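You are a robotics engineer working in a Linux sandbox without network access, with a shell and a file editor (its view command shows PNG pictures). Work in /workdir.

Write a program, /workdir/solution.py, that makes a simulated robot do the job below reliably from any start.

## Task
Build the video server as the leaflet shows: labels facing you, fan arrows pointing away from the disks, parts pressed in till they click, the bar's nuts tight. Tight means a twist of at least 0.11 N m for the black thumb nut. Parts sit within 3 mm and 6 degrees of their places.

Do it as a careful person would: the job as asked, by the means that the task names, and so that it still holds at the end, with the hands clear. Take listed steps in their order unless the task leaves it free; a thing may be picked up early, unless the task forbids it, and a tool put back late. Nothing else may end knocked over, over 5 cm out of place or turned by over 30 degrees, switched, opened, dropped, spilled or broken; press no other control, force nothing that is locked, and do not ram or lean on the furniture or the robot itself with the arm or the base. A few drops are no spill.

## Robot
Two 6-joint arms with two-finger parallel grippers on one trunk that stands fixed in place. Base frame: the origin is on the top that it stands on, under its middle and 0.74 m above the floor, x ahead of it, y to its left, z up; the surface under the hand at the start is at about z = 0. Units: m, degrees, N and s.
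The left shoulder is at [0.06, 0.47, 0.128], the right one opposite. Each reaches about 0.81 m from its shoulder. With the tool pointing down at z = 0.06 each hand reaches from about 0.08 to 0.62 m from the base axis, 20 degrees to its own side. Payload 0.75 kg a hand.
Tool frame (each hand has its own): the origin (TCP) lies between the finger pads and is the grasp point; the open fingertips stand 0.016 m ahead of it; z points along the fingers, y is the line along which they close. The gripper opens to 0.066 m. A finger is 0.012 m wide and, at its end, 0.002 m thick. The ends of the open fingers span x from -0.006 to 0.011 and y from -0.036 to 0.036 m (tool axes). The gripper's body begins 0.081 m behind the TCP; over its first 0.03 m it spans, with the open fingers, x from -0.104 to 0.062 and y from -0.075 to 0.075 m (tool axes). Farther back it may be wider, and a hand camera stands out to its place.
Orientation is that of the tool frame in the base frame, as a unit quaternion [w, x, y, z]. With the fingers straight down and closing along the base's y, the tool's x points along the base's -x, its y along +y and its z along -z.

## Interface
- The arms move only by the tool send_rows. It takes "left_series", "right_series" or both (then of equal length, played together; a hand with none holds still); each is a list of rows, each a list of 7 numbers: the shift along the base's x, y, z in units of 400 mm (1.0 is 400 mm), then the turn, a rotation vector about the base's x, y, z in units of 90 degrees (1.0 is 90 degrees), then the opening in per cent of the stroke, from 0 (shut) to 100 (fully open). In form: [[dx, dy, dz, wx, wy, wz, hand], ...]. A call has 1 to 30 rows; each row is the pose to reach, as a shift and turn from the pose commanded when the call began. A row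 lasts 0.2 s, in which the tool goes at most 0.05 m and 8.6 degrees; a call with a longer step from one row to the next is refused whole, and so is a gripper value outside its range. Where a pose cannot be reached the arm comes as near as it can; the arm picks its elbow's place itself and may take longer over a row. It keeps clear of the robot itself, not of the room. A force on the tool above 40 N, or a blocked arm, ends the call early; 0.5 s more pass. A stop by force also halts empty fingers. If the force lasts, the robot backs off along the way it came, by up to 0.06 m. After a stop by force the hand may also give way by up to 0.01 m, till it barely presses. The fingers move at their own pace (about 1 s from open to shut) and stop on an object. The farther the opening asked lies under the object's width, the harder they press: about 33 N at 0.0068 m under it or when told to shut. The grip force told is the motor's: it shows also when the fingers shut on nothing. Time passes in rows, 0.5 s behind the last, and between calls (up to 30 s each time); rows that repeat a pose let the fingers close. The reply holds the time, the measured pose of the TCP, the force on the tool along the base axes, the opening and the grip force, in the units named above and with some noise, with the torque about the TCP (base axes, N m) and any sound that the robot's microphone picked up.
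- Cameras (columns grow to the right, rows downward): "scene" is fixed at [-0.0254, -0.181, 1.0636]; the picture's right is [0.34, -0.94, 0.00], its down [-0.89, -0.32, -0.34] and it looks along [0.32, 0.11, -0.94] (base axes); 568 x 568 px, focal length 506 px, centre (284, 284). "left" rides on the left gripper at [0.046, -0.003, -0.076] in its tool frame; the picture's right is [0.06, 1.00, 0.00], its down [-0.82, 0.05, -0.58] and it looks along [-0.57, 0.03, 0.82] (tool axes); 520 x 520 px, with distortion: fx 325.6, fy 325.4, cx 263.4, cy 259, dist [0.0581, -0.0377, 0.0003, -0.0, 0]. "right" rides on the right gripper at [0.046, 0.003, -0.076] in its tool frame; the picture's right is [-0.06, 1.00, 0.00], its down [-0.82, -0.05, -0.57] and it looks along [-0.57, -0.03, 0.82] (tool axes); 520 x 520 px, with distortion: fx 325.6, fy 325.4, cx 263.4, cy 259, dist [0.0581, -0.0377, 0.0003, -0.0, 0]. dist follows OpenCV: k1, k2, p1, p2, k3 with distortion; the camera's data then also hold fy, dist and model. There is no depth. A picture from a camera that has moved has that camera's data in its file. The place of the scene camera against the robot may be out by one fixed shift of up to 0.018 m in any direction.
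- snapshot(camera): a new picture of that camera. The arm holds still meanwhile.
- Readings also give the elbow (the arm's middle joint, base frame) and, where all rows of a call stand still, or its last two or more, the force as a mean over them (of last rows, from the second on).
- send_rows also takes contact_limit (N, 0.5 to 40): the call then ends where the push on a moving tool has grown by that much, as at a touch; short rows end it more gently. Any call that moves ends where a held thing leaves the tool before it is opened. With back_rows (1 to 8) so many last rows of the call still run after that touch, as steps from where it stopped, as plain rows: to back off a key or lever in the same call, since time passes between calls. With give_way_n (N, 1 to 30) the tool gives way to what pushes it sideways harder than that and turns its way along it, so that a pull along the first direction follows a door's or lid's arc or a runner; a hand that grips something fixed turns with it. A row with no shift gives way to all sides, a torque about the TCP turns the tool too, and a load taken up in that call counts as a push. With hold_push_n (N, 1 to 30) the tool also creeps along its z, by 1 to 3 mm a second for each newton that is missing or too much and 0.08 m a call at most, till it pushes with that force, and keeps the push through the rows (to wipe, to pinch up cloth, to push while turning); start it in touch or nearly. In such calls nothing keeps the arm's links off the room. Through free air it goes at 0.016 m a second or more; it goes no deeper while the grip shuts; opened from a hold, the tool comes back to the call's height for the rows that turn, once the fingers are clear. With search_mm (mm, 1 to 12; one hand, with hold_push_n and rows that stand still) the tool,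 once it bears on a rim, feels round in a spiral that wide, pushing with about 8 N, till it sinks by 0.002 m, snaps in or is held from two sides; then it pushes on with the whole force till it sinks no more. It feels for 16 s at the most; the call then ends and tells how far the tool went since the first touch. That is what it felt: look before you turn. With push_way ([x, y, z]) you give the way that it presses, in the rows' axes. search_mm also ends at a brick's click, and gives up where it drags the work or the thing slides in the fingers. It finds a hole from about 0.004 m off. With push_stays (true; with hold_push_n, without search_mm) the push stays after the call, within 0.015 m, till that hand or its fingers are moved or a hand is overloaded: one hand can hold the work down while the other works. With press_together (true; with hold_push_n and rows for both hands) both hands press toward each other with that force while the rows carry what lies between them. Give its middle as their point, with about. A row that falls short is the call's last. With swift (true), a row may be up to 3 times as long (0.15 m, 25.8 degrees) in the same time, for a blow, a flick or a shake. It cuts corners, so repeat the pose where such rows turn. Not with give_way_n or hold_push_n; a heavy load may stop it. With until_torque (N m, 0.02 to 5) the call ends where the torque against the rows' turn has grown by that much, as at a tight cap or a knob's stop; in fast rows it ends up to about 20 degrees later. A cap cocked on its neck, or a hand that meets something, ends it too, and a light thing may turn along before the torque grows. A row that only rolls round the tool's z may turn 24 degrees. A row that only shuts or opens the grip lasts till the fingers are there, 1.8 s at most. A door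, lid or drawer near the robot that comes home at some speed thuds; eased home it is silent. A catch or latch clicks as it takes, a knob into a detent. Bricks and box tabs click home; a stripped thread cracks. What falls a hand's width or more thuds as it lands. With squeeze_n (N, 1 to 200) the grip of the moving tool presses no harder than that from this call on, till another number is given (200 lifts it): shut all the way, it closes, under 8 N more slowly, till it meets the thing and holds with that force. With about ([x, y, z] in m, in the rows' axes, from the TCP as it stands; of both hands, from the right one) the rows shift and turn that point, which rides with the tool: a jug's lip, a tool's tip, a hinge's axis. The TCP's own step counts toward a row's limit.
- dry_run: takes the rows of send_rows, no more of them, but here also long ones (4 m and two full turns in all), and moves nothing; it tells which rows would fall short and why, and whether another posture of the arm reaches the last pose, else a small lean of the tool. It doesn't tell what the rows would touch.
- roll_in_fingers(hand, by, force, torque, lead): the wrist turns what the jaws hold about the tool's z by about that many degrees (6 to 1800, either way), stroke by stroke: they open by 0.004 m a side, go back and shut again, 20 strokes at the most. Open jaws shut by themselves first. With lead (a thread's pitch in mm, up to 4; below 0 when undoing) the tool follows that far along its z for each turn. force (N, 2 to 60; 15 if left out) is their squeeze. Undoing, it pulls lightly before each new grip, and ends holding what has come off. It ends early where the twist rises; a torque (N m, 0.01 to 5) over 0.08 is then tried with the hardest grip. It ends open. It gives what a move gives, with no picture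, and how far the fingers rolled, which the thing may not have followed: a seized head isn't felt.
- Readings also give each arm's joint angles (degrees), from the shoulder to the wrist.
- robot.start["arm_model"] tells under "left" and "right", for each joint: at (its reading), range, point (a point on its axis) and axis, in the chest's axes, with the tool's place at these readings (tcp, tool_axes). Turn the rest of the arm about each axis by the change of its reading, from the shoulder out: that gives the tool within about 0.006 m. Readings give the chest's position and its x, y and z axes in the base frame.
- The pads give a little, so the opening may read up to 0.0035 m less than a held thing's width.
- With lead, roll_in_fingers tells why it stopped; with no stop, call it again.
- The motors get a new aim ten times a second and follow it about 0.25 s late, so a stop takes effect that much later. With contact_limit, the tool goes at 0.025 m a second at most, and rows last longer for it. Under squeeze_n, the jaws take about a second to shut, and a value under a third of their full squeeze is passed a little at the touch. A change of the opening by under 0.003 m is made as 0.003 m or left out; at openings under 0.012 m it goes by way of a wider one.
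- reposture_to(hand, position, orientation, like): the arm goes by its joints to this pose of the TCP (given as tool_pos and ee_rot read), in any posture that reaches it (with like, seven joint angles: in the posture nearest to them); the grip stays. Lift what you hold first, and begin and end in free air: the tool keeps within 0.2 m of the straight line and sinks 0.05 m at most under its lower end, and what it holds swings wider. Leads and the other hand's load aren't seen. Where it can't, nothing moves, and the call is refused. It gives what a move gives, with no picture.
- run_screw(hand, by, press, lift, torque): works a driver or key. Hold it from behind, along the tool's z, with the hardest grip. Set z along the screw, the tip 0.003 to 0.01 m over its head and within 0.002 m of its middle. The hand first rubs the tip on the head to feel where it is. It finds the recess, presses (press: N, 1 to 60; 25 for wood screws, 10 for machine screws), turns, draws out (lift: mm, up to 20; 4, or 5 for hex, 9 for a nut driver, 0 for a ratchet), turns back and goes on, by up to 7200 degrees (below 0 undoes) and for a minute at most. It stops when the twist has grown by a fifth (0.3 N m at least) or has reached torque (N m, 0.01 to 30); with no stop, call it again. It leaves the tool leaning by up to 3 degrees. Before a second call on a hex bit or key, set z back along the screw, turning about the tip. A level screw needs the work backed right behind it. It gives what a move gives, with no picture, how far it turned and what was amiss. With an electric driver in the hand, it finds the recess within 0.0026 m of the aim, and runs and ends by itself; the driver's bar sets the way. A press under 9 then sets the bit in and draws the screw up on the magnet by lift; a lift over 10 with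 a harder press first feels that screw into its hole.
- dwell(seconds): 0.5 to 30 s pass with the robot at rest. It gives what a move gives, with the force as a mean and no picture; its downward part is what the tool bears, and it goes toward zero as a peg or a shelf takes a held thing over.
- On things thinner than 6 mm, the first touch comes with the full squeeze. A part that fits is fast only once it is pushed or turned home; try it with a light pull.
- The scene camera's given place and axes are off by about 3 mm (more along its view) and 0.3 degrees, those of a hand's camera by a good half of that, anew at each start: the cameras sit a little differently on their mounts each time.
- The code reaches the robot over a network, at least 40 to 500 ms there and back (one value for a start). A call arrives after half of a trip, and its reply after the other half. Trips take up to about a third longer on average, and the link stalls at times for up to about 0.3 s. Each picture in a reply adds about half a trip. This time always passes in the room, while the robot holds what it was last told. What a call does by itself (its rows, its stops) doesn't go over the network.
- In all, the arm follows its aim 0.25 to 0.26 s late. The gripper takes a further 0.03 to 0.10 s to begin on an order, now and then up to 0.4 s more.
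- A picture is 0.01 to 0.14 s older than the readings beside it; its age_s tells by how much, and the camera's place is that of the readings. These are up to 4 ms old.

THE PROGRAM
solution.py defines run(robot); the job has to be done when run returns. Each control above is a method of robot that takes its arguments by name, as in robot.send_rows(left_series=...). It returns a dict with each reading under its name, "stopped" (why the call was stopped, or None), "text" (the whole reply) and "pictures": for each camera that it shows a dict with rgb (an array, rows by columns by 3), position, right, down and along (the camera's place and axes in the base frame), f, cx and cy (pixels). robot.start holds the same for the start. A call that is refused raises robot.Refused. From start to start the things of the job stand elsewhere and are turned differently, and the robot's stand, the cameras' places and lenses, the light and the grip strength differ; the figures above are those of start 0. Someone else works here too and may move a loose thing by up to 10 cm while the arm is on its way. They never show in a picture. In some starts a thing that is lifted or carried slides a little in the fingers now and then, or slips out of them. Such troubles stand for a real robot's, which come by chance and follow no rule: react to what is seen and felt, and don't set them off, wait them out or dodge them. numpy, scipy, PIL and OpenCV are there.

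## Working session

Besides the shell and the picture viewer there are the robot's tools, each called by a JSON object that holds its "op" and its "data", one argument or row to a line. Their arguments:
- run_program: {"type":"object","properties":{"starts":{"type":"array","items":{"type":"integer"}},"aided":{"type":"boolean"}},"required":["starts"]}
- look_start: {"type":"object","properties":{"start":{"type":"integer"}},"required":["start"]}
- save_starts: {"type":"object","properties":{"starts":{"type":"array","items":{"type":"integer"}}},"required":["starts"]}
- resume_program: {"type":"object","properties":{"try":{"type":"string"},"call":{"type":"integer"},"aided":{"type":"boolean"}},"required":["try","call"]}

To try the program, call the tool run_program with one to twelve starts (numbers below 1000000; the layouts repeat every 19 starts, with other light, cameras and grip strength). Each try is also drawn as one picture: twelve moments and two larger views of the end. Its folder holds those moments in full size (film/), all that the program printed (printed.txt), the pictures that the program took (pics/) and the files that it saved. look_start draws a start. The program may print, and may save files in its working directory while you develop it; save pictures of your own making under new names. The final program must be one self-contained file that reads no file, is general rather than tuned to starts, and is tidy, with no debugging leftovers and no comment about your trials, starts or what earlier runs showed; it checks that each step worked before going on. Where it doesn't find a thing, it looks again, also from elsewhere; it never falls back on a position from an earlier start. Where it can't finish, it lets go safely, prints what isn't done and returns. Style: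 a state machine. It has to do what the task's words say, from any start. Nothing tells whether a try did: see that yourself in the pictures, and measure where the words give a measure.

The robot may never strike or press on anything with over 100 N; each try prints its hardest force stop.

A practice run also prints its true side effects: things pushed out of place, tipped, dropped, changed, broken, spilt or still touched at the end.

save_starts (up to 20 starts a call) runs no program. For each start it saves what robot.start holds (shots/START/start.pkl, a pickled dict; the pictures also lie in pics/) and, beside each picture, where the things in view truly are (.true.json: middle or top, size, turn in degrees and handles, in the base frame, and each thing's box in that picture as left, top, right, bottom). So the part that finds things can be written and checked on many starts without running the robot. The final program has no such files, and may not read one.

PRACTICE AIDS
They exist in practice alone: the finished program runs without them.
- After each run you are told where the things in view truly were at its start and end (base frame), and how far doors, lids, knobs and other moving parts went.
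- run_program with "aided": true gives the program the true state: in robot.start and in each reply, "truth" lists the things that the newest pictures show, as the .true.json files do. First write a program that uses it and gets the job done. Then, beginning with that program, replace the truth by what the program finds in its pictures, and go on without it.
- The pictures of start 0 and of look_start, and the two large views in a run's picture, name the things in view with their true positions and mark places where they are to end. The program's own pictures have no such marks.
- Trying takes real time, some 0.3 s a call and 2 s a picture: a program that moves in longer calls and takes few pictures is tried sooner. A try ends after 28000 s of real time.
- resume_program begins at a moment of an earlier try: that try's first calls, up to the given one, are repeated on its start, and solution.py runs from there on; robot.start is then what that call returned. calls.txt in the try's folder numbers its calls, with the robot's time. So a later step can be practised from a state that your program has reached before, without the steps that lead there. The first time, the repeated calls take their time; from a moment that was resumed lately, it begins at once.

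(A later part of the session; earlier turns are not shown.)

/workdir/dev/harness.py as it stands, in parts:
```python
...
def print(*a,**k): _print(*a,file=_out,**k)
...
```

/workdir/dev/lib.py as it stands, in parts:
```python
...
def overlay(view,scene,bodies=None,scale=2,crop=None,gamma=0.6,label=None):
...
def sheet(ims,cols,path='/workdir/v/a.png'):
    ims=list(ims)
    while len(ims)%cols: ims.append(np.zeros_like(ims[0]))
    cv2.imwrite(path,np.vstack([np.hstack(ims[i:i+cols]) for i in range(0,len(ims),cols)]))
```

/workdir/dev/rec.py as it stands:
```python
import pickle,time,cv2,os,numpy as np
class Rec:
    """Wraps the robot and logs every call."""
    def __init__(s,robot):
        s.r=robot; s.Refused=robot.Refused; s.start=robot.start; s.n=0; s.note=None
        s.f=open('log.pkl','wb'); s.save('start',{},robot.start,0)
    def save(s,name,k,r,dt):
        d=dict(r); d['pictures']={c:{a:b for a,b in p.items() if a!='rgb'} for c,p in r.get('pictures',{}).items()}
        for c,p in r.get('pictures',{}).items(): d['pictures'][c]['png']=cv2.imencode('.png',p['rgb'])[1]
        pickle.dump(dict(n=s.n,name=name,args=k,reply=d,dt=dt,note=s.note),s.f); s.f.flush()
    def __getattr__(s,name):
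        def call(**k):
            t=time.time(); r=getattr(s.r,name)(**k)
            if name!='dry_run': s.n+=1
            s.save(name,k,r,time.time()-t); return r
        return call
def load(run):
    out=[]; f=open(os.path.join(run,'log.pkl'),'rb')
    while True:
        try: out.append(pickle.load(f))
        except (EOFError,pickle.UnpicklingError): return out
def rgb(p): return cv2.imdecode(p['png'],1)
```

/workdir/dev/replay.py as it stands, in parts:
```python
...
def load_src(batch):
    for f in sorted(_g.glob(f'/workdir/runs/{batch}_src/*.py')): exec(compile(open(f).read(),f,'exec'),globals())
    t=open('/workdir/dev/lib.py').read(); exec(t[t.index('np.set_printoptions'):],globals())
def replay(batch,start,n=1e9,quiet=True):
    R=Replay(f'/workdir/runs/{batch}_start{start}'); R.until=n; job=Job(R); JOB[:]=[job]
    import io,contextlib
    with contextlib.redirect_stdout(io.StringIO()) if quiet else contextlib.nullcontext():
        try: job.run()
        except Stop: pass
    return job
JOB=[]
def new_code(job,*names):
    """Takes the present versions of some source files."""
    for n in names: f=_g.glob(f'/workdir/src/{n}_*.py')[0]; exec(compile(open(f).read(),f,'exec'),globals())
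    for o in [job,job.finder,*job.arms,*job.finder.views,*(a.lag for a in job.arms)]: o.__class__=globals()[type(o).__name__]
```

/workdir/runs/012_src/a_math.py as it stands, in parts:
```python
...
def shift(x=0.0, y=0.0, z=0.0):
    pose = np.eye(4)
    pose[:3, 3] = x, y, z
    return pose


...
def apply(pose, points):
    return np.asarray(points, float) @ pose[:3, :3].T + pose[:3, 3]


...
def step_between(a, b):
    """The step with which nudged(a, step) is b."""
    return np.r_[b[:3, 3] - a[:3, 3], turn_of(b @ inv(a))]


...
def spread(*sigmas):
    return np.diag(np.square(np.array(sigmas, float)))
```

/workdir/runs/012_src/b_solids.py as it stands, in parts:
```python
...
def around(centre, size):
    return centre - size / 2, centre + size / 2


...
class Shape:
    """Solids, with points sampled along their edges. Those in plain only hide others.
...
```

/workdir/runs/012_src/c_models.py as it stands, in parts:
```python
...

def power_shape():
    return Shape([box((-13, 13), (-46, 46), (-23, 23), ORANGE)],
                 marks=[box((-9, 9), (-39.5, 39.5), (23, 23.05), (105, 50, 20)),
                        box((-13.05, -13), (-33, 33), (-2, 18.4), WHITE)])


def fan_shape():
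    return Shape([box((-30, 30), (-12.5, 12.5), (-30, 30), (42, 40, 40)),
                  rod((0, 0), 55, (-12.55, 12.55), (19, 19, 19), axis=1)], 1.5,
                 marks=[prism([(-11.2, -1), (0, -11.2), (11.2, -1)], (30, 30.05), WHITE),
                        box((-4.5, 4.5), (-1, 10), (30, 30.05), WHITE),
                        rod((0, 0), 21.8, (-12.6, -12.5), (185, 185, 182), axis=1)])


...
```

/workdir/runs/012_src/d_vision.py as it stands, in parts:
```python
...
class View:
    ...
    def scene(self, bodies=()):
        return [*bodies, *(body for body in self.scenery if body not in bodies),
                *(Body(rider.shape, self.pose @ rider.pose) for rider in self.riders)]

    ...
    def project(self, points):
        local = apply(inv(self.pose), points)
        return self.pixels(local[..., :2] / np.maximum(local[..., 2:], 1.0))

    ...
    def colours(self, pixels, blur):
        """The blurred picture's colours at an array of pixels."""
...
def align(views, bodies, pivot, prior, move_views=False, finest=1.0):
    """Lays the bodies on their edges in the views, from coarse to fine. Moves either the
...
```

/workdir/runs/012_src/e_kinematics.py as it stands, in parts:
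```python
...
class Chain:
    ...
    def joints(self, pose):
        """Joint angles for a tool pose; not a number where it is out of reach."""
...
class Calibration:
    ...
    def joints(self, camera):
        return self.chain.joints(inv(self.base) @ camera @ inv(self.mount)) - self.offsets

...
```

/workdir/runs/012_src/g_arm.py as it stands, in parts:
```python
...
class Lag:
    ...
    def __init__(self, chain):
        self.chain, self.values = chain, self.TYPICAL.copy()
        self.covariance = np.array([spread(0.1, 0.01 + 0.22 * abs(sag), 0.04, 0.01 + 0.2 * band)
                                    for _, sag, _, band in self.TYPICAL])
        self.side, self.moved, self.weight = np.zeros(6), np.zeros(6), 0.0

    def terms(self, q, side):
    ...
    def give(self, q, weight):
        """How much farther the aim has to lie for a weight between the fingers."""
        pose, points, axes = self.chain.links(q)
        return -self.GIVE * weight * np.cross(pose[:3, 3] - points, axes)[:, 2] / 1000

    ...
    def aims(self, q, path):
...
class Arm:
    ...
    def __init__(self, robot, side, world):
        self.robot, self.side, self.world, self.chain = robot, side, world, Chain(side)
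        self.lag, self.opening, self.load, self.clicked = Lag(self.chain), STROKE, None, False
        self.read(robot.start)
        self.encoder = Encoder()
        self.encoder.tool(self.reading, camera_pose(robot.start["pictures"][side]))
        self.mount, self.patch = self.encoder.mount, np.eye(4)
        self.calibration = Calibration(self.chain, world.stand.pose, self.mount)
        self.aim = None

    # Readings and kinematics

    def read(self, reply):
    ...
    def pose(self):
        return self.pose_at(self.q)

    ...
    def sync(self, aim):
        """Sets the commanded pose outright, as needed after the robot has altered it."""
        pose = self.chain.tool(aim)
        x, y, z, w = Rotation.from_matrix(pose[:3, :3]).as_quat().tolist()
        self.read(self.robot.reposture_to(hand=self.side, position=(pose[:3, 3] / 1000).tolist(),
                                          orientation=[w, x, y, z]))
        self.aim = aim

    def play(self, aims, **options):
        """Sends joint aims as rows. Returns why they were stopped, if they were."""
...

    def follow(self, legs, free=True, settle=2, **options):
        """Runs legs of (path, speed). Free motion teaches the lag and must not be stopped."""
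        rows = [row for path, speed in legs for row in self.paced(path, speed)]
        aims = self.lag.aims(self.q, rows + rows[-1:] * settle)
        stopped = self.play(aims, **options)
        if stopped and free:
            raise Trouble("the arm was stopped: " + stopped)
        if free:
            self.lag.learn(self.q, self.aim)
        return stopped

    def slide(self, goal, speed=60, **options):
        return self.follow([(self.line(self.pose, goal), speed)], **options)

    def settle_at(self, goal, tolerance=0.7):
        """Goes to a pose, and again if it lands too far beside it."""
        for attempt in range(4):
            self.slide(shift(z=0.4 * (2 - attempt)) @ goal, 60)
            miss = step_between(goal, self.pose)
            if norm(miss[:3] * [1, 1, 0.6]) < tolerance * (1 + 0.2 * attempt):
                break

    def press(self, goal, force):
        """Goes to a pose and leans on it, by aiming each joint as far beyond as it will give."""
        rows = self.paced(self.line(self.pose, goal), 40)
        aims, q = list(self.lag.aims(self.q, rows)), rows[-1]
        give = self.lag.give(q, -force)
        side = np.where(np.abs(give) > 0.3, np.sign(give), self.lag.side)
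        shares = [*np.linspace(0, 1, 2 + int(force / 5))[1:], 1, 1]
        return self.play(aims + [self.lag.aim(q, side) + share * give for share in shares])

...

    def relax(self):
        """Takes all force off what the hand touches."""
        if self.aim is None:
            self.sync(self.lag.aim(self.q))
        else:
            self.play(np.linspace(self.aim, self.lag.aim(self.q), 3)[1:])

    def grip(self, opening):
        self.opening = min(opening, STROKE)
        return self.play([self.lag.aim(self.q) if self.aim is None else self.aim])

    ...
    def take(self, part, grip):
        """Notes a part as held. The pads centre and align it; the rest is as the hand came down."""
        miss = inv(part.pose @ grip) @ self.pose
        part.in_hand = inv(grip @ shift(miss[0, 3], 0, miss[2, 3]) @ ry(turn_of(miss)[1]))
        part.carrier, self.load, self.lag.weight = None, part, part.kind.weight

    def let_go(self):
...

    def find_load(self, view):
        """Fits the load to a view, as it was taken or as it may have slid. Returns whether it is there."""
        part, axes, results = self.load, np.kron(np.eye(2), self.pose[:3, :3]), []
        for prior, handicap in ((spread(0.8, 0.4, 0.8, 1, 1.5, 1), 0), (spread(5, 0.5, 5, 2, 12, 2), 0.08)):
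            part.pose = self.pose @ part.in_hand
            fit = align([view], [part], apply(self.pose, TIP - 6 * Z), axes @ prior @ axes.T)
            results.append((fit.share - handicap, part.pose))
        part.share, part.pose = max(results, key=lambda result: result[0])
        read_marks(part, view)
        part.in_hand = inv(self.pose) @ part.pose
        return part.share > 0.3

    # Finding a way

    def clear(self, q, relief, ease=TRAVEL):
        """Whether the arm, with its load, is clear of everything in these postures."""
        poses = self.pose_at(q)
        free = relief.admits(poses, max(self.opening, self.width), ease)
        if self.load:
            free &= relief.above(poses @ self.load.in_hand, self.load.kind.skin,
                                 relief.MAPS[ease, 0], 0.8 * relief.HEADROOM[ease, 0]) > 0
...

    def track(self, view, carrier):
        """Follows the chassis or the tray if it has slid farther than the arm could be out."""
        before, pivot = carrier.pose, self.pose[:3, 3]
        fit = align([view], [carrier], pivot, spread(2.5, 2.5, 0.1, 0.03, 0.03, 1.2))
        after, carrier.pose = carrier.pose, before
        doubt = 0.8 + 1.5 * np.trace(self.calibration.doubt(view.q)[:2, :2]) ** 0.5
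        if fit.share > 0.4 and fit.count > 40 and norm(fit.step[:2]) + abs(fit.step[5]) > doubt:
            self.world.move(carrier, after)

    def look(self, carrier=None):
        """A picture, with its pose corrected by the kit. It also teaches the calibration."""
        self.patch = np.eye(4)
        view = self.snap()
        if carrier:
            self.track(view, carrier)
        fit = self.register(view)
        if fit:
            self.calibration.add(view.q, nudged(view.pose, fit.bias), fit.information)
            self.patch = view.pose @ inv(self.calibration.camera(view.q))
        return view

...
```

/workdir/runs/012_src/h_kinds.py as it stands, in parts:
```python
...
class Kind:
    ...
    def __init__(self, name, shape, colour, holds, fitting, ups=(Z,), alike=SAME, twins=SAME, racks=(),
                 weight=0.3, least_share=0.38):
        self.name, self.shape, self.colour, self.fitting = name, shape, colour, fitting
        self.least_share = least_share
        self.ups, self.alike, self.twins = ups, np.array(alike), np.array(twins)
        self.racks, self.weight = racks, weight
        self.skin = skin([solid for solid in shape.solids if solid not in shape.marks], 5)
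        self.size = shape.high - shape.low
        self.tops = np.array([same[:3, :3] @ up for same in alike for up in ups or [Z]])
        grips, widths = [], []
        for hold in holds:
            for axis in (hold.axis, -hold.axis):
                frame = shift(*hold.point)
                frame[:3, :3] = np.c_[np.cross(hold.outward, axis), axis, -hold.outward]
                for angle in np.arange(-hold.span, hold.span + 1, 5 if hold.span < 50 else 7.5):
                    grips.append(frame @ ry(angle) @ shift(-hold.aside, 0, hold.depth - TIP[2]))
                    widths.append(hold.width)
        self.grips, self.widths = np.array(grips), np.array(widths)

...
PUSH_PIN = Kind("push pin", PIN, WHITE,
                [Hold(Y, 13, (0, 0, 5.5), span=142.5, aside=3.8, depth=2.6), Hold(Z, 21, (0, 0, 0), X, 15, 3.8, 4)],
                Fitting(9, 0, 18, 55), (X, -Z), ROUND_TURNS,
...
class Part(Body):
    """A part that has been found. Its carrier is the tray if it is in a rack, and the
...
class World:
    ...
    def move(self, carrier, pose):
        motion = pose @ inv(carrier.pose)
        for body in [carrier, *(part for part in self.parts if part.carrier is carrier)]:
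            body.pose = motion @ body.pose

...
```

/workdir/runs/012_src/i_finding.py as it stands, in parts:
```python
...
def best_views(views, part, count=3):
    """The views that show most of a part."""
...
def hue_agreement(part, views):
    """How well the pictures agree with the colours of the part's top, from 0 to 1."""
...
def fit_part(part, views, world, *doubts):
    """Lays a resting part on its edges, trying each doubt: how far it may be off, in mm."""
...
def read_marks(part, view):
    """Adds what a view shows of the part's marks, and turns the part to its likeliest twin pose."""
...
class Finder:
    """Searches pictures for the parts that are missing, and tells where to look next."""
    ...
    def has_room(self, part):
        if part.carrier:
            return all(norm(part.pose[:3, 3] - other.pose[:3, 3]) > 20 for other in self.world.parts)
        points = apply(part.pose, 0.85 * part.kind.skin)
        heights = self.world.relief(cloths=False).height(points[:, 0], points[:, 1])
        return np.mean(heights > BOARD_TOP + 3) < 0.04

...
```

View /workdir/v/a.png

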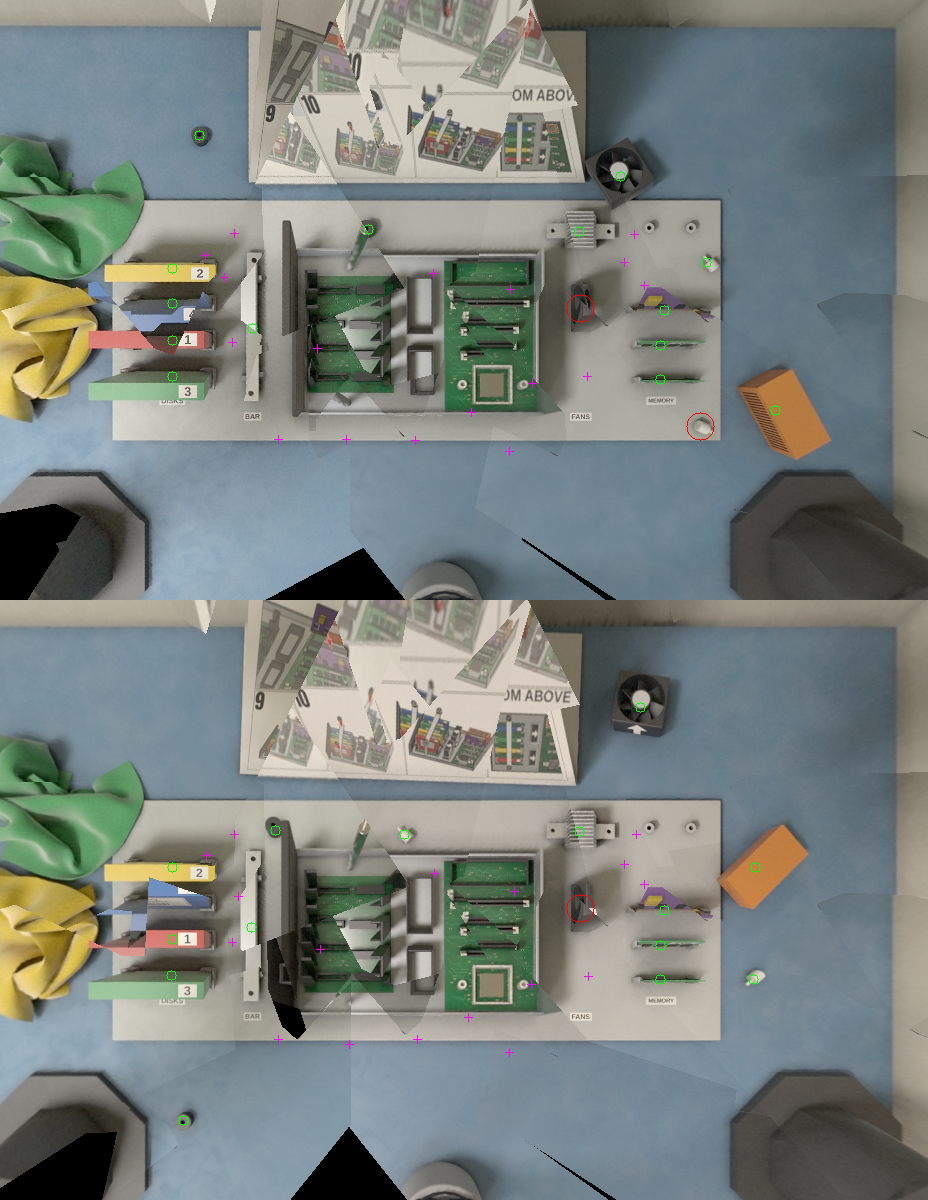

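```bash
cd /workdir; cat > /tmp/t5.py <<'E'
exec(open('/workdir/dev/replay.py').read()); load_src('012')
ims=[]
_keep=Finder.keep
def keep(self,parts):
    parts=list(parts)
    for p in parts:
        if p.kind in (CASE_FAN,PUSH_PIN) and not p.carrier and p.share>.25: print('  ',p.kind.name,p.pose[:3,3].round(),p.pose[2,:3].round(1),round(p.share,2),self.has_room(p))
    _keep(self,parts)
Finder.keep=keep
_s=Finder.sightings
def s(self,kind,g,most):
    r=_s(self,kind,g,most)
    if kind is CASE_FAN: print([(round(float(a),2),p[0][:2,3].round().tolist(),len(p)) for a,_,p in r])
    return r
Finder.sightings=s
for S in (4,3):
    job=replay('012',S,38,quiet=False); w=job.world
    for kind,P in ((CASE_FAN,shift(35,-205,38)),(PUSH_PIN,shift(-113,-355,14.5)@rz(-25)@ry(90)))[:1+(S==4)]:
        p=Part(kind,P); V=best_views(job.survey_views,p,3)
        print(kind.name,[round(fit_part(p,[v],w,2),2) for v in V],hue_agreement(p,V))
        ims+=[overlay(v,v.scene([p]),[p],scale=3,crop=(P[:3,3],55)) for v in V]
sheet(ims,5)
E
python /tmp/t5.py
```

```text
[(0.62, [23.0, -187.0], 5), (0.32, [210.0, -273.0], 6), (0.35, [2.0, -172.0], 6), (0.28, [-33.0, 265.0], 6), (0.32, [119.0, 274.0], 5), (0.42, [193.0, -253.0], 5), (0.3, [-24.0, -177.0], 6), (0.23, [14.0, 269.0], 3), (0.22, [57.0, 299.0], 5), (0.19, [-304.0, -73.0], 6), (0.26, [-58.0, -163.0], 6), (0.24, [66.0, 59.0], 6), (0.25, [103.0, 31.0], 6), (0.26, [47.0, -319.0], 4), (0.18, [-29.0, 242.0], 6), (0.15, [51.0, -330.0], 6), (0.1, [210.0, 247.0], 6), (0.17, [106.0, 97.0], 6), (0.11, [-31.0, -303.0], 6), (0.11, [240.0, 262.0], 6), (0.14, [-279.0, 337.0], 5)]
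   case fan [ 200. -255.   16.] [ 0.1 -1.  -0.1] 0.68 True
   case fan [102. 296.  21.] [-0.  1.  0.] 0.29 False
   case fan [ -51. -162.   19.] [ 0.  1. -0.] 0.27 False
   case fan [-44. 312.  21.] [0. 1. 0.] 0.26 False
   case fan [ -48. -164.   38.] [-1.  0.  0.] 0.37 True
   case fan [  33. -324.   21.] [ 0.  1. -0.] 0.26 False
   case fan [ 34. 320.  20.] [ 0.  1. -0.] 0.26 False
   case fan [ 85. 272.  20.] [0. 1. 0.] 0.27 False
   push pin [  31. -223.   15.] [ 1. -0.  0.] 0.33 True
   push pin [  85. -227.   15.] [ 1.  0. -0.] 0.33 True
   push pin [-112. -362.   14.] [1. 0. 0.] 0.39 True
   push pin [-113. -362.   14.] [ 1. -0.  0.] 0.46 True
   push pin [  92. -364.   14.] [ 1.  0. -0.] 0.8 True
   push pin [  4. 228.  15.] [ 1. -0. -0.] 0.35 True
   push pin [  85. -370.   14.] [ 1. -0.  0.] 0.62 True
   push pin [374. 199.   7.] [ 1.  0. -0.] 0.36 True
   push pin [ -2. 230.  15.] [ 1. -0.  0.] 0.34 True
   push pin [106. 357.  15.] [ 1. -0. -0.] 0.32 True
   push pin [ 62. 372.  15.] [ 1. -0. -0.] 0.45 True
case fan [np.float64(0.81), np.float64(0.79), np.float64(0.48)] 0.9992306
push pin [np.float64(0.44), np.float64(0.54), np.float64(0.47)] 0.99999774
[(0.62, [18.0, -186.0], 5), (0.35, [23.0, -187.0], 6), (0.52, [14.0, 296.0], 3), (0.32, [272.0, -277.0], 6), (0.34, [269.0, -283.0], 5), (0.33, [119.0, 275.0], 5), (0.24, [-29.0, 289.0], 6), (0.28, [-22.0, -177.0], 6), (0.27, [-59.0, -162.0], 6), (0.18, [-283.0, -69.0], 6), (0.22, [48.0, -157.0], 6), (0.25, [265.0, -247.0], 6), (0.3, [58.0, 288.0], 3), (0.19, [-22.0, 239.0], 6), (0.25, [47.0, -319.0], 5), (0.18, [104.0, 78.0], 6), (0.17, [50.0, -342.0], 6), (0.17, [108.0, 24.0], 6), (0.16, [99.0, -382.0], 6), (0.11, [-45.0, -305.0], 6), (0.1, [95.0, 26.0], 6)]
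   case fan [  41. -213.   21.] [ 0.  1. -0.] 0.26 True
   case fan [  33. -187.   21.] [-0.  1. -0.] 0.26 True
   case fan [ 286. -281.   12.] [ 0. -1. -0.] 0.71 True
   case fan [104. 296.  21.] [0. 1. 0.] 0.26 False
   case fan [ -52. -159.   20.] [ 0.  1. -0.] 0.3 False
   case fan [ -50. -155.   19.] [-0.  1. -0.] 0.3 False
   case fan [  24. -321.   20.] [-0.  1.  0.] 0.31 False
   case fan [-45. 312.  21.] [0. 1. 0.] 0.3 False
   push pin [  31. -222.   15.] [ 1. -0.  0.] 0.34 True
   push pin [  86. -227.   15.] [ 1.  0. -0.] 0.33 True
   push pin [ -54. -421.    7.] [1. 0. 0.] 0.79 True
   push pin [ 26. 276.  15.] [ 1. -0.  0.] 0.32 True
   push pin [-49. 231.  14.] [1. 0. 0.] 0.29 True
   push pin [127.  15.  15.] [1. 0. 0.] 0.81 True
case fan [np.float64(0.81), np.float64(0.81), np.float64(0.49)] 0.997843
```

View /workdir/v/a.png

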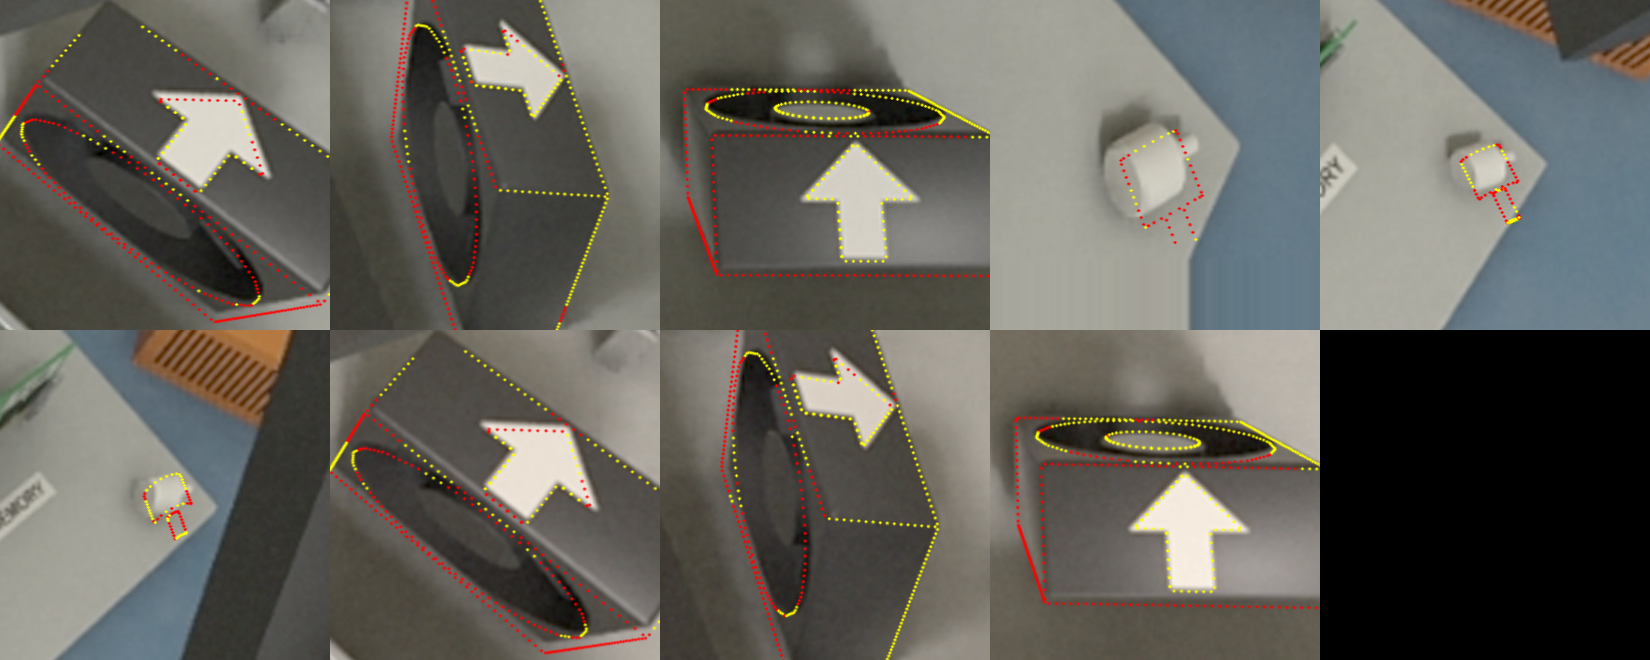

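```bash
cd /workdir; cat > /tmp/t6.py <<'E'
exec(open('/workdir/dev/replay.py').read()); load_src('012')
import pickle
OUT=[]
def settle_at(self,goal,tolerance=0.7):
    rows=[]; OUT.append(rows)
    for attempt in range(4):
        g=shift(z=0.4*(2-attempt))@goal; q0=self.q; self.slide(g,60); miss=step_between(goal,self.pose)
        rows.append((S,JOB[0].robot.n,self.joints(g)-q0,self.q-self.joints(g),self.aim-self.q,self.lag.side.copy(),step_between(g,self.pose)[:3],self.q))
        if norm(miss[:3]*[1,1,.6])<tolerance*(1+.2*attempt): break
Arm.settle_at=settle_at
for S in map(int,sys.argv[1:]): replay('012',S)
pickle.dump(OUT,open('/tmp/settle%s.pkl'%sys.argv[1],'wb'))
E
(python /tmp/t6.py 1 2 7 & python /tmp/t6.py 3 4; wait); python - <<'E'
import pickle,numpy as np,collections
np.set_printoptions(suppress=True,precision=2,linewidth=200)
O=pickle.load(open('/tmp/settle1.pkl','rb'))+pickle.load(open('/tmp/settle3.pkl','rb'))
print(collections.Counter(len(r) for r in O))
for k in range(4): print(k,np.sqrt(np.mean([r[k][6]**2 for r in O if len(r)>k],0)),np.mean([r[k][6] for r in O if len(r)>k],0))
for r in [r for r in O if len(r)==4][:7]:
    print(r[0][:2],r[0][7].round())
    for x in r: print('  step',x[2][:5],'err',x[3][:5],'aim-q',x[4][:5],'xyz',x[6].round(1))
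E
```

```text
Counter({1: 64, 2: 49, 3: 18, 4: 18})
0 [0.96 0.68 0.9 ] [ 0.01 -0.01  0.05]
1 [0.91 0.59 0.99] [-0.1  -0.04 -0.36]
2 [1.08 0.7  1.08] [-0.08  0.13  0.04]
3 [1.21 0.58 1.08] [0.16 0.2  0.07]
(1, 253) [62. 31. 71.  2. 76. 59.]
  step [ 0.2  -0.09  1.84 -0.2  -2.21] err [-0.2   0.17 -0.53  0.24  0.44] aim-q [ 0.37 -1.64  0.53 -0.27 -0.78] xyz [1.2 0.2 1.3]
  step [ 0.2  -0.15  0.58 -0.24 -0.51] err [-0.17  0.01  0.25  0.19 -0.34] aim-q [ 0.34 -2.02 -0.13 -0.22 -0.09] xyz [ 0.7 -0.4 -1.3]
  step [ 0.17  0.01 -0.2  -0.19  0.27] err [-0.2  -0.09 -0.33  0.25  0.24] aim-q [ 0.37 -1.81 -0.43 -0.28 -0.29] xyz [1.1 0.2 2.4]
  step [ 0.2   0.1   0.38 -0.25 -0.31] err [-0.19 -0.1   0.17  0.25 -0.25] aim-q [ 0.36 -0.61 -0.1  -0.29 -0.12] xyz [ 0.8 -0.3 -0.1]
(1, 301) [ 55.  31.  65.  -1.  85. -35.]
  step [-0.21  0.23  1.31  0.2  -1.49] err [ 0.18  0.19 -0.1  -0.09  0.19] aim-q [-0.3  -0.59 -0.34  0.49 -0.05] xyz [-1.2 -0.5 -1.2]
  step [-0.18 -0.18  0.16  0.09 -0.27] err [ 0.09  0.19 -0.11  0.25  0.14] aim-q [-0.21 -2.17 -0.31  0.15 -0.04] xyz [-1.4 -0.9 -1.1]
  step [-0.09 -0.18  0.17 -0.25 -0.21] err [ 0.12  0.16  0.09 -0.   -0.09] aim-q [-0.24 -2.13 -0.51  0.09  0.19] xyz [-0.9 -0.6 -1.9]
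  step [-0.12 -0.15 -0.03  0.    0.02] err [ 0.12  0.12  0.01 -0.    0.02] aim-q [-0.23 -2.1  -0.58  0.09  0.13] xyz [-0.9 -0.5 -1.2]
(2, 102) [  70.    7.  151.  152.   34. -166.]
  step [ 1.06 12.55  1.24 18.11 10.72] err [-0.27  0.06  0.    0.87  0.48] aim-q [ 0.14 -0.23  0.03 -0.56  0.12] xyz [2.9 0.7 1.2]
  step [ 0.27  0.05  0.   -0.78 -0.38] err [-0.41 -0.16 -0.17 -0.48 -0.02] aim-q [ 0.37 -0.03  0.2   0.27 -0.14] xyz [2.1 0.7 1.5]
  step [0.41 0.27 0.17 0.56 0.12] err [-0.34 -0.2  -0.08 -0.17  0.13] aim-q [0.31 0.01 0.12 0.26 0.2 ] xyz [2.  0.7 1.9]
  step [ 0.34  0.32  0.09  0.25 -0.03] err [-0.27 -0.28  0.    0.17  0.21] aim-q [ 0.33  0.09  0.03 -0.03 -0.01] xyz [2.  0.6 2.3]
(3, 104) [ 33.  12. 116. -42.  38. -97.]
  step [-0.18  0.83  0.62 -0.63 -1.17] err [ 0.28  0.07 -0.22 -0.45  0.51] aim-q [-0.42 -0.31  0.04 -0.06 -0.64] xyz [0.3 0.7 1. ]
  step [-0.28 -0.02  0.25  0.38 -0.57] err [ 0.28  0.03 -0.18 -0.44  0.52] aim-q [-0.43 -0.46  0.05  0.39 -0.77] xyz [0.1 0.6 1.1]
  step [-0.28  0.02  0.2   0.38 -0.57] err [-0.03  0.14 -0.27  0.53 -0.05] aim-q [-0.12 -0.4   0.14 -0.58 -0.3 ] xyz [ 0.6  1.2 -0.2]
  step [ 0.03 -0.09  0.3  -0.6  -0.  ] err [-0.08  0.01 -0.09  0.04 -0.35] aim-q [-0.02 -1.   -0.04 -0.37  0.01] xyz [1.1 0.8 0.5]
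(3, 198) [53. 31. 87. 44. 55. 90.]
  step [-0.27  0.66  0.45  2.07 -0.88] err [ 0.04 -0.07  0.46 -0.19 -0.26] aim-q [-0.05 -0.02 -0.45  0.4   0.06] xyz [-0.7  1.6 -2.2]
  step [-0.04  0.11 -0.44  0.22  0.22] err [ 0.06  0.18 -0.17 -0.42  0.4 ] aim-q [-0.08 -0.26 -0.62  0.69 -0.22] xyz [-0.9  0.7 -1.4]
  step [-0.06 -0.14  0.19  0.44 -0.44] err [ 0.05  0.13 -0.13 -0.16  0.31] aim-q [-0.06 -1.71  0.07  0.43 -0.46] xyz [-0.9  0.2 -0.7]
  step [-0.05 -0.09  0.15  0.18 -0.36] err [ 0.04  0.07 -0.13 -0.19  0.36] aim-q [-0.06 -1.65  0.08  0.49 -0.57] xyz [-0.9  0.3 -0.2]
(3, 317) [ 75.  36.  85.   2. 106.   4.]
  step [ 0.19  0.44  0.52 -0.82 -1.97] err [-0.1   0.58 -0.22  1.05  0.49] aim-q [ 0.06 -0.74  0.46  0.03 -0.38] xyz [-3.1 -0.2 -1.7]
  step [ 0.1  -0.54  0.23 -1.05 -0.54] err [-0.11  0.49 -0.11  1.09  0.49] aim-q [ 0.06 -2.13  0.39 -0.01 -0.5 ] xyz [-3.3 -0.6 -1.4]
  step [ 0.11 -0.45  0.12 -1.09 -0.54] err [-0.09  0.44 -0.11  1.11  0.55] aim-q [ 0.04 -2.21  0.39 -0.03 -0.66] xyz [-3.5 -0.6 -0.9]
  step [ 0.09 -0.39  0.12 -1.11 -0.6 ] err [-0.05  0.27 -0.03  1.05  0.39] aim-q [ 0.   -2.14  0.31  0.03 -0.6 ] xyz [-3.5 -0.3 -0.5]
(3, 379) [ 78.  35.  74. -43.  69.  96.]
  step [ 0.25  0.38  1.71 -1.35 -0.97] err [-0.03 -0.25  0.21 -0.12 -0.26] aim-q [ 0.17 -0.1  -0.24 -0.8  -0.25] xyz [0.3 0.1 1.4]
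  step [ 0.03  0.28 -0.18  0.11  0.21] err [-0.02 -0.14  0.12 -0.12 -0.26] aim-q [ 0.16 -0.21 -0.86 -0.38  0.17] xyz [0.3 0.5 0.9]
  step [ 0.02  0.17 -0.08  0.11  0.22] err [-0.02 -0.13  0.01 -0.1  -0.19] aim-q [ 0.16 -0.22 -0.76 -0.29  0.11] xyz [0.3 0.7 1.3]
  step [0.02 0.16 0.02 0.08 0.15] err [-0.04 -0.02 -0.14  0.03 -0.14] aim-q [ 0.18 -0.33 -0.52 -0.42  0.05] xyz [0.4 0.9 0.9]
```

```bash
cd /workdir; cat > /tmp/t7.py <<'E'
exec(open('/workdir/dev/replay.py').read()); load_src('012')
_rv=Finder.revisit; ims=[]
def rv(self,view,part):
    _rv(self,view,part)
    if part.kind is POWER_MODULE:
        print(JOB[0].robot.n,part.pose[2,:3].round(),part.evidence.round(),round(part.share,2))
        ims.append(overlay(view,view.scene([part]),[part],scale=1.2,crop=(part.pose[:3,3],130),label=JOB[0].robot.n))
        if part.pose[2,2]>.9:
            G=np.stack(np.meshgrid(np.arange(-13,13,.25),np.arange(-46,46,.25),[23.],indexing='ij'),-1)[:,:,0]
            c=view.colours(view.project(apply(part.pose,G)),.5); np.save('/tmp/vents.npy',c)
Finder.revisit=rv
job=replay('012',3,336)
p=[p for p in job.world.parts if p.kind is POWER_MODULE][0]
c=np.load('/tmp/vents.npy'); im=np.zeros_like(ims[0]); t=cv2.resize(c[...,::-1].clip(0,255).astype(np.uint8),(312,88)); im[:88]=t; ims.append(im); sheet(ims,4)
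b=c[30:74,:,0].mean(0); y=np.arange(-46,46,.25); import scipy.signal as S
pk=S.find_peaks(-b,prominence=10)[0]; print(y[pk],b[pk].round()[:5],b.max().round(),c[30:74,pk[5]].mean(0),c[5,100]); print(b[pk[5]-8:pk[5]+9].round()); a=c[:,pk[3:-3],0].mean(1); print(np.arange(-13,13,.25)[np.flatnonzero(a<(a.min()+a.max())/2)[[0,-1]]])
E
python /tmp/t7.py; grep "power module" runs/012_start3/out.txt | head -3 | cut -c1-160
```

```text
[-38.25 -34.25 -30.25 -26.25 -22.25 -18.25 -14.25 -10.25  -6.25  -2.25   1.75   5.75   9.75  14.    18.    22.    26.    30.    34.    38.  ] [42. 45. 49. 52. 55.] 201.0 [57.33 49.92 45.35] [184.74 102.21  57.35]
[200. 198. 190. 167. 126.  88.  67.  59.  57.  60.  70.  96. 138. 177. 195. 200. 201.]
[-8.75  8.75]
      power module [  85.3 -424.8   17.6] up [ 1.   -0.05  0.05] share 0.80 ev [  22. -172.    0. -180.]
 259  454.7 cpu  0.3 r plan     power module right w46 ->spot [  20. -460.   46.] cost 24.9 tilt 42/45 q [[34, 12, 128, -61, 50, 131], [10, 30, 92, -3, 104, -2]
 261  460.5 cpu  0.1 r approach power module [  86.7 -428.7   18.1] up [ 1.   -0.09  0.  ] share 0.80 ev [  22. -204.    0. -220.]
```

View /workdir/v/a.png

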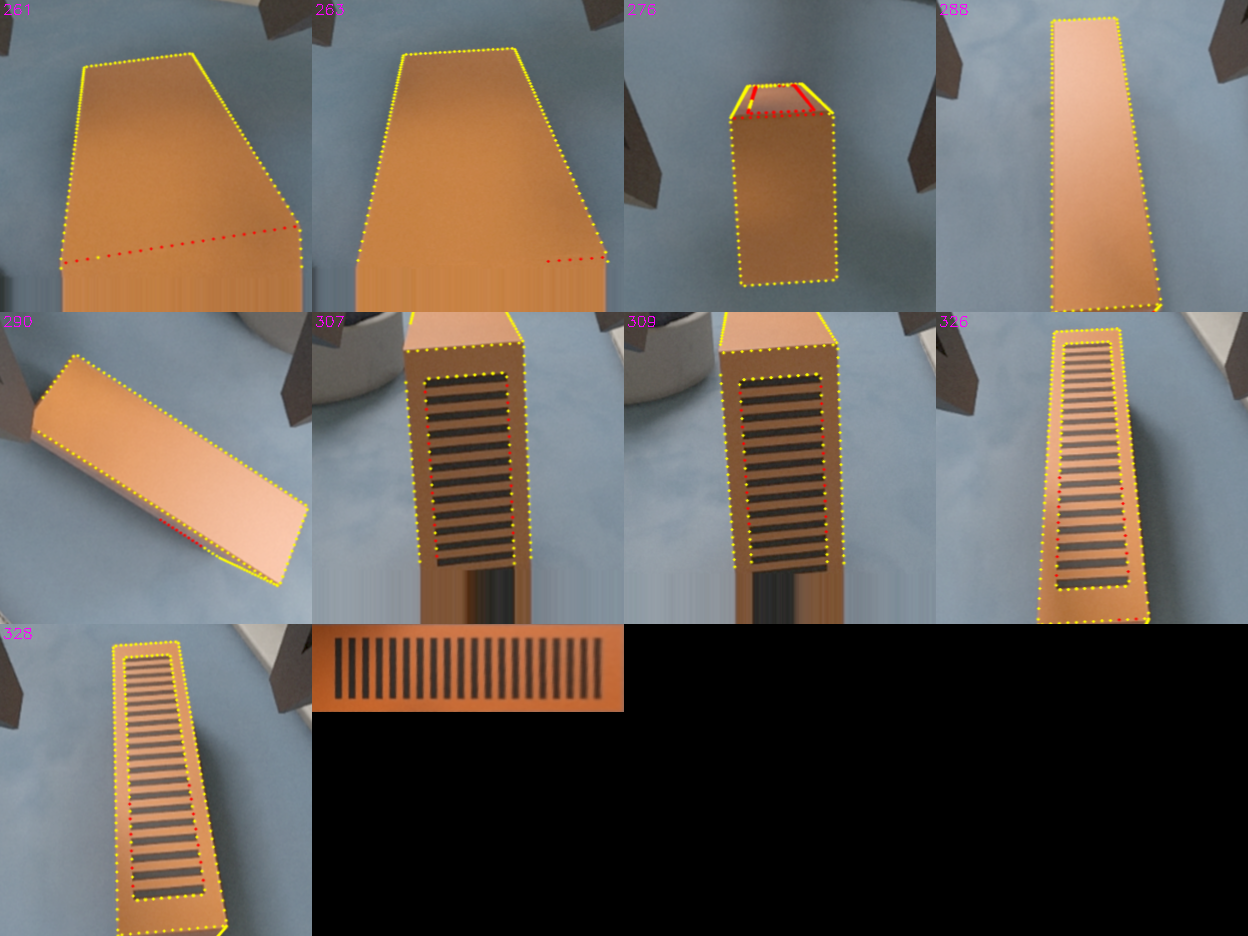

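```bash
cd /workdir; cat > /tmp/ed.py <<'E'
import glob
def ed(n,a,b,count=1):
    f=glob.glob(f'/workdir/src/{n}_*.py')[0]; t=open(f).read(); assert t.count(a)==count,(n,t.count(a),a[:60]); open(f,'w').write(t.replace(a,b))
def between(n,a,z,b):
    """replace from a up to (not including) z"""
    f=glob.glob(f'/workdir/src/{n}_*.py')[0]; t=open(f).read(); assert t.count(a)==1,(n,t.count(a),a[:60]); i=t.index(a); j=t.index(z,i+len(a)) if z else len(t); open(f,'w').write(t[:i]+b+t[j:])
E
python - <<'E'
exec(open('/tmp/ed.py').read())
between('c','def power_shape','def fan_shape','''def power_shape():
    slats = [box((-9, 9), around(y, 2), (23, 23.05), BLACK) for y in range(-38, 39, 4)]
    return Shape([box((-13, 13), (-46, 46), (-23, 23), ORANGE)], plain=[slat for slat in slats if slat not in slats[2::4]],
                 marks=[*slats[2::4], box((-13.05, -13), (-33, 33), (-2, 18.4), WHITE)])


''')
# lag trim
ed('g','''        self.side, self.moved, self.weight = np.zeros(6), np.zeros(6), 0.0
''','''        self.side, self.moved, self.weight = np.zeros(6), np.zeros(6), 0.0
''')
ed('g','''    def follow(self, legs, free=True, settle=2, **options):''','''    def follow(self, legs, free=True, settle=2, trim=0.0):''')
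ed('g','''        aims = self.lag.aims(self.q, rows + rows[-1:] * settle)
        stopped = self.play(aims, **options)
''','''        stopped = self.play(self.lag.aims(self.q, rows + rows[-1:] * settle) + trim)
''')
between('g','    def settle_at','    def press','''    def settle_at(self, goal, tolerance=0.7):
        """Goes to a pose. If it lands too far beside it, it aims farther with the joints that stayed short."""
        trim = np.zeros(6)
        for attempt in range(5):
            self.slide(shift(z=0.5 * (attempt == 0)) @ goal, trim=trim)
            if norm(step_between(goal, self.pose)[:3] * [1, 1, 0.6]) < tolerance * (1 + 0.15 * attempt):
                break
            short = self.joints(goal) - self.q
            trim = np.where(short * self.lag.side > 0, np.clip(trim + 0.6 * short, -0.45, 0.45), 0)

''')
between('g','    def relax','    def grip','''    def relax(self, force=0):
        """Takes all force off what the hand touches, or all but this much downward."""
        aim = self.lag.aim(self.q) + self.lag.give(self.q, -force)
        if self.aim is None:
            self.sync(aim)
        else:
            self.play(np.linspace(self.aim, aim, 3)[1:])

''')
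ed('g','''        part.carrier, self.load, self.lag.weight = None, part, part.kind.weight
''','''        part.carrier, self.load, self.lag.weight, self.held_width = None, part, part.kind.weight, self.width
''')
ed('g','''        self.aim = None

    # Readings''','''        self.aim, self.held_width = None, 0.0

    # Readings''')
between('g','    def find_load','    # Finding a way','''    def dropped(self):
        return self.load and self.width < self.held_width - 2

    def find_load(self, view, suspect):
        """Fits the load to a view, as it was taken. A bulky or suspect one is also tried as it may have slid."""
        part, axes, results = self.load, np.kron(np.eye(2), self.pose[:3, :3]), []
        priors = [(spread(0.8, 0.4, 0.8, 1, 1.5, 1), 0), (spread(4, 0.5, 4, 2, 10, 2), 0.12)]
        for prior, handicap in priors[:1 + (suspect or part.kind.bulky)]:
            part.pose = self.pose @ part.in_hand
            fit = align([view], [part], apply(self.pose, TIP - 6 * Z), axes @ prior @ axes.T)
            results.append((fit.share - handicap, part.pose))
        part.share, part.pose = max(results, key=lambda result: result[0])
        read_marks(part, view)
        part.in_hand = inv(self.pose) @ part.pose

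''')
between('g','    def track','    def look','''    def track(self, view, carrier):
        """Follows the chassis or the tray, if it is seen much better somewhere else than where it was."""
        riders = [carrier, *(part for part in self.world.parts if part.carrier is carrier)]
        results, before = [], carrier.pose
        for doubt, handicap in ((0.5, 0), (2.5, 0.07), (8, 0.15)):
            fit = align([view], riders, self.pose[:3, 3], spread(doubt, doubt, 0.3, 0.03, 0.03, doubt / 2.5))
            results.append((fit.share - handicap, fit, carrier.pose))
            self.world.move(carrier, before)
            if fit.share > 0.7:
                break
        _, fit, pose = max(results, key=lambda result: result[0])
        if fit.share > 0.45 and fit.count > 60 and norm(fit.step[:2]) + abs(fit.step[5]) > 1.5:
            self.world.move(carrier, pose)

''')
ed('h','''        self.size = shape.high - shape.low
''','''        self.size = shape.high - shape.low
        self.bulky = self.size.max() > 50 and min(hold.width for hold in holds) > 10
''')
ed('h','span=142.5, aside=3.8','span=180, aside=3.8')
E
grep -n "follow(\|slide(" src/*.py | cut -c1-150
```

```text
src/g_arm.py:180:    def follow(self, legs, free=True, settle=2, trim=0.0):
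src/g_arm.py:190:    def slide(self, goal, speed=60, **options):
src/g_arm.py:191:        return self.follow([(self.line(self.pose, goal), speed)], **options)
src/g_arm.py:197:            self.slide(shift(z=0.5 * (attempt == 0)) @ goal, trim=trim)
src/g_arm.py:329:        self.follow([self.way_up(least)], free=False, settle=0)
src/g_arm.py:334:        self.follow([*before, *self.route(start, goal), *after])
src/k_job.py:212:        self.arm.slide(self.tool_at(-1), 25, free=False)
src/k_job.py:220:        arm.slide(self.tool_at(max(entry - 7, end - 1.5)), 25, free=False)
src/k_job.py:229:            arm.slide(self.tool_at(0.5), 40, free=False)
src/k_job.py:267:                arm.slide(shift(z=5) @ grip, free=False, settle=0)
src/k_job.py:268:                arm.slide(grip, 30, free=False)
```

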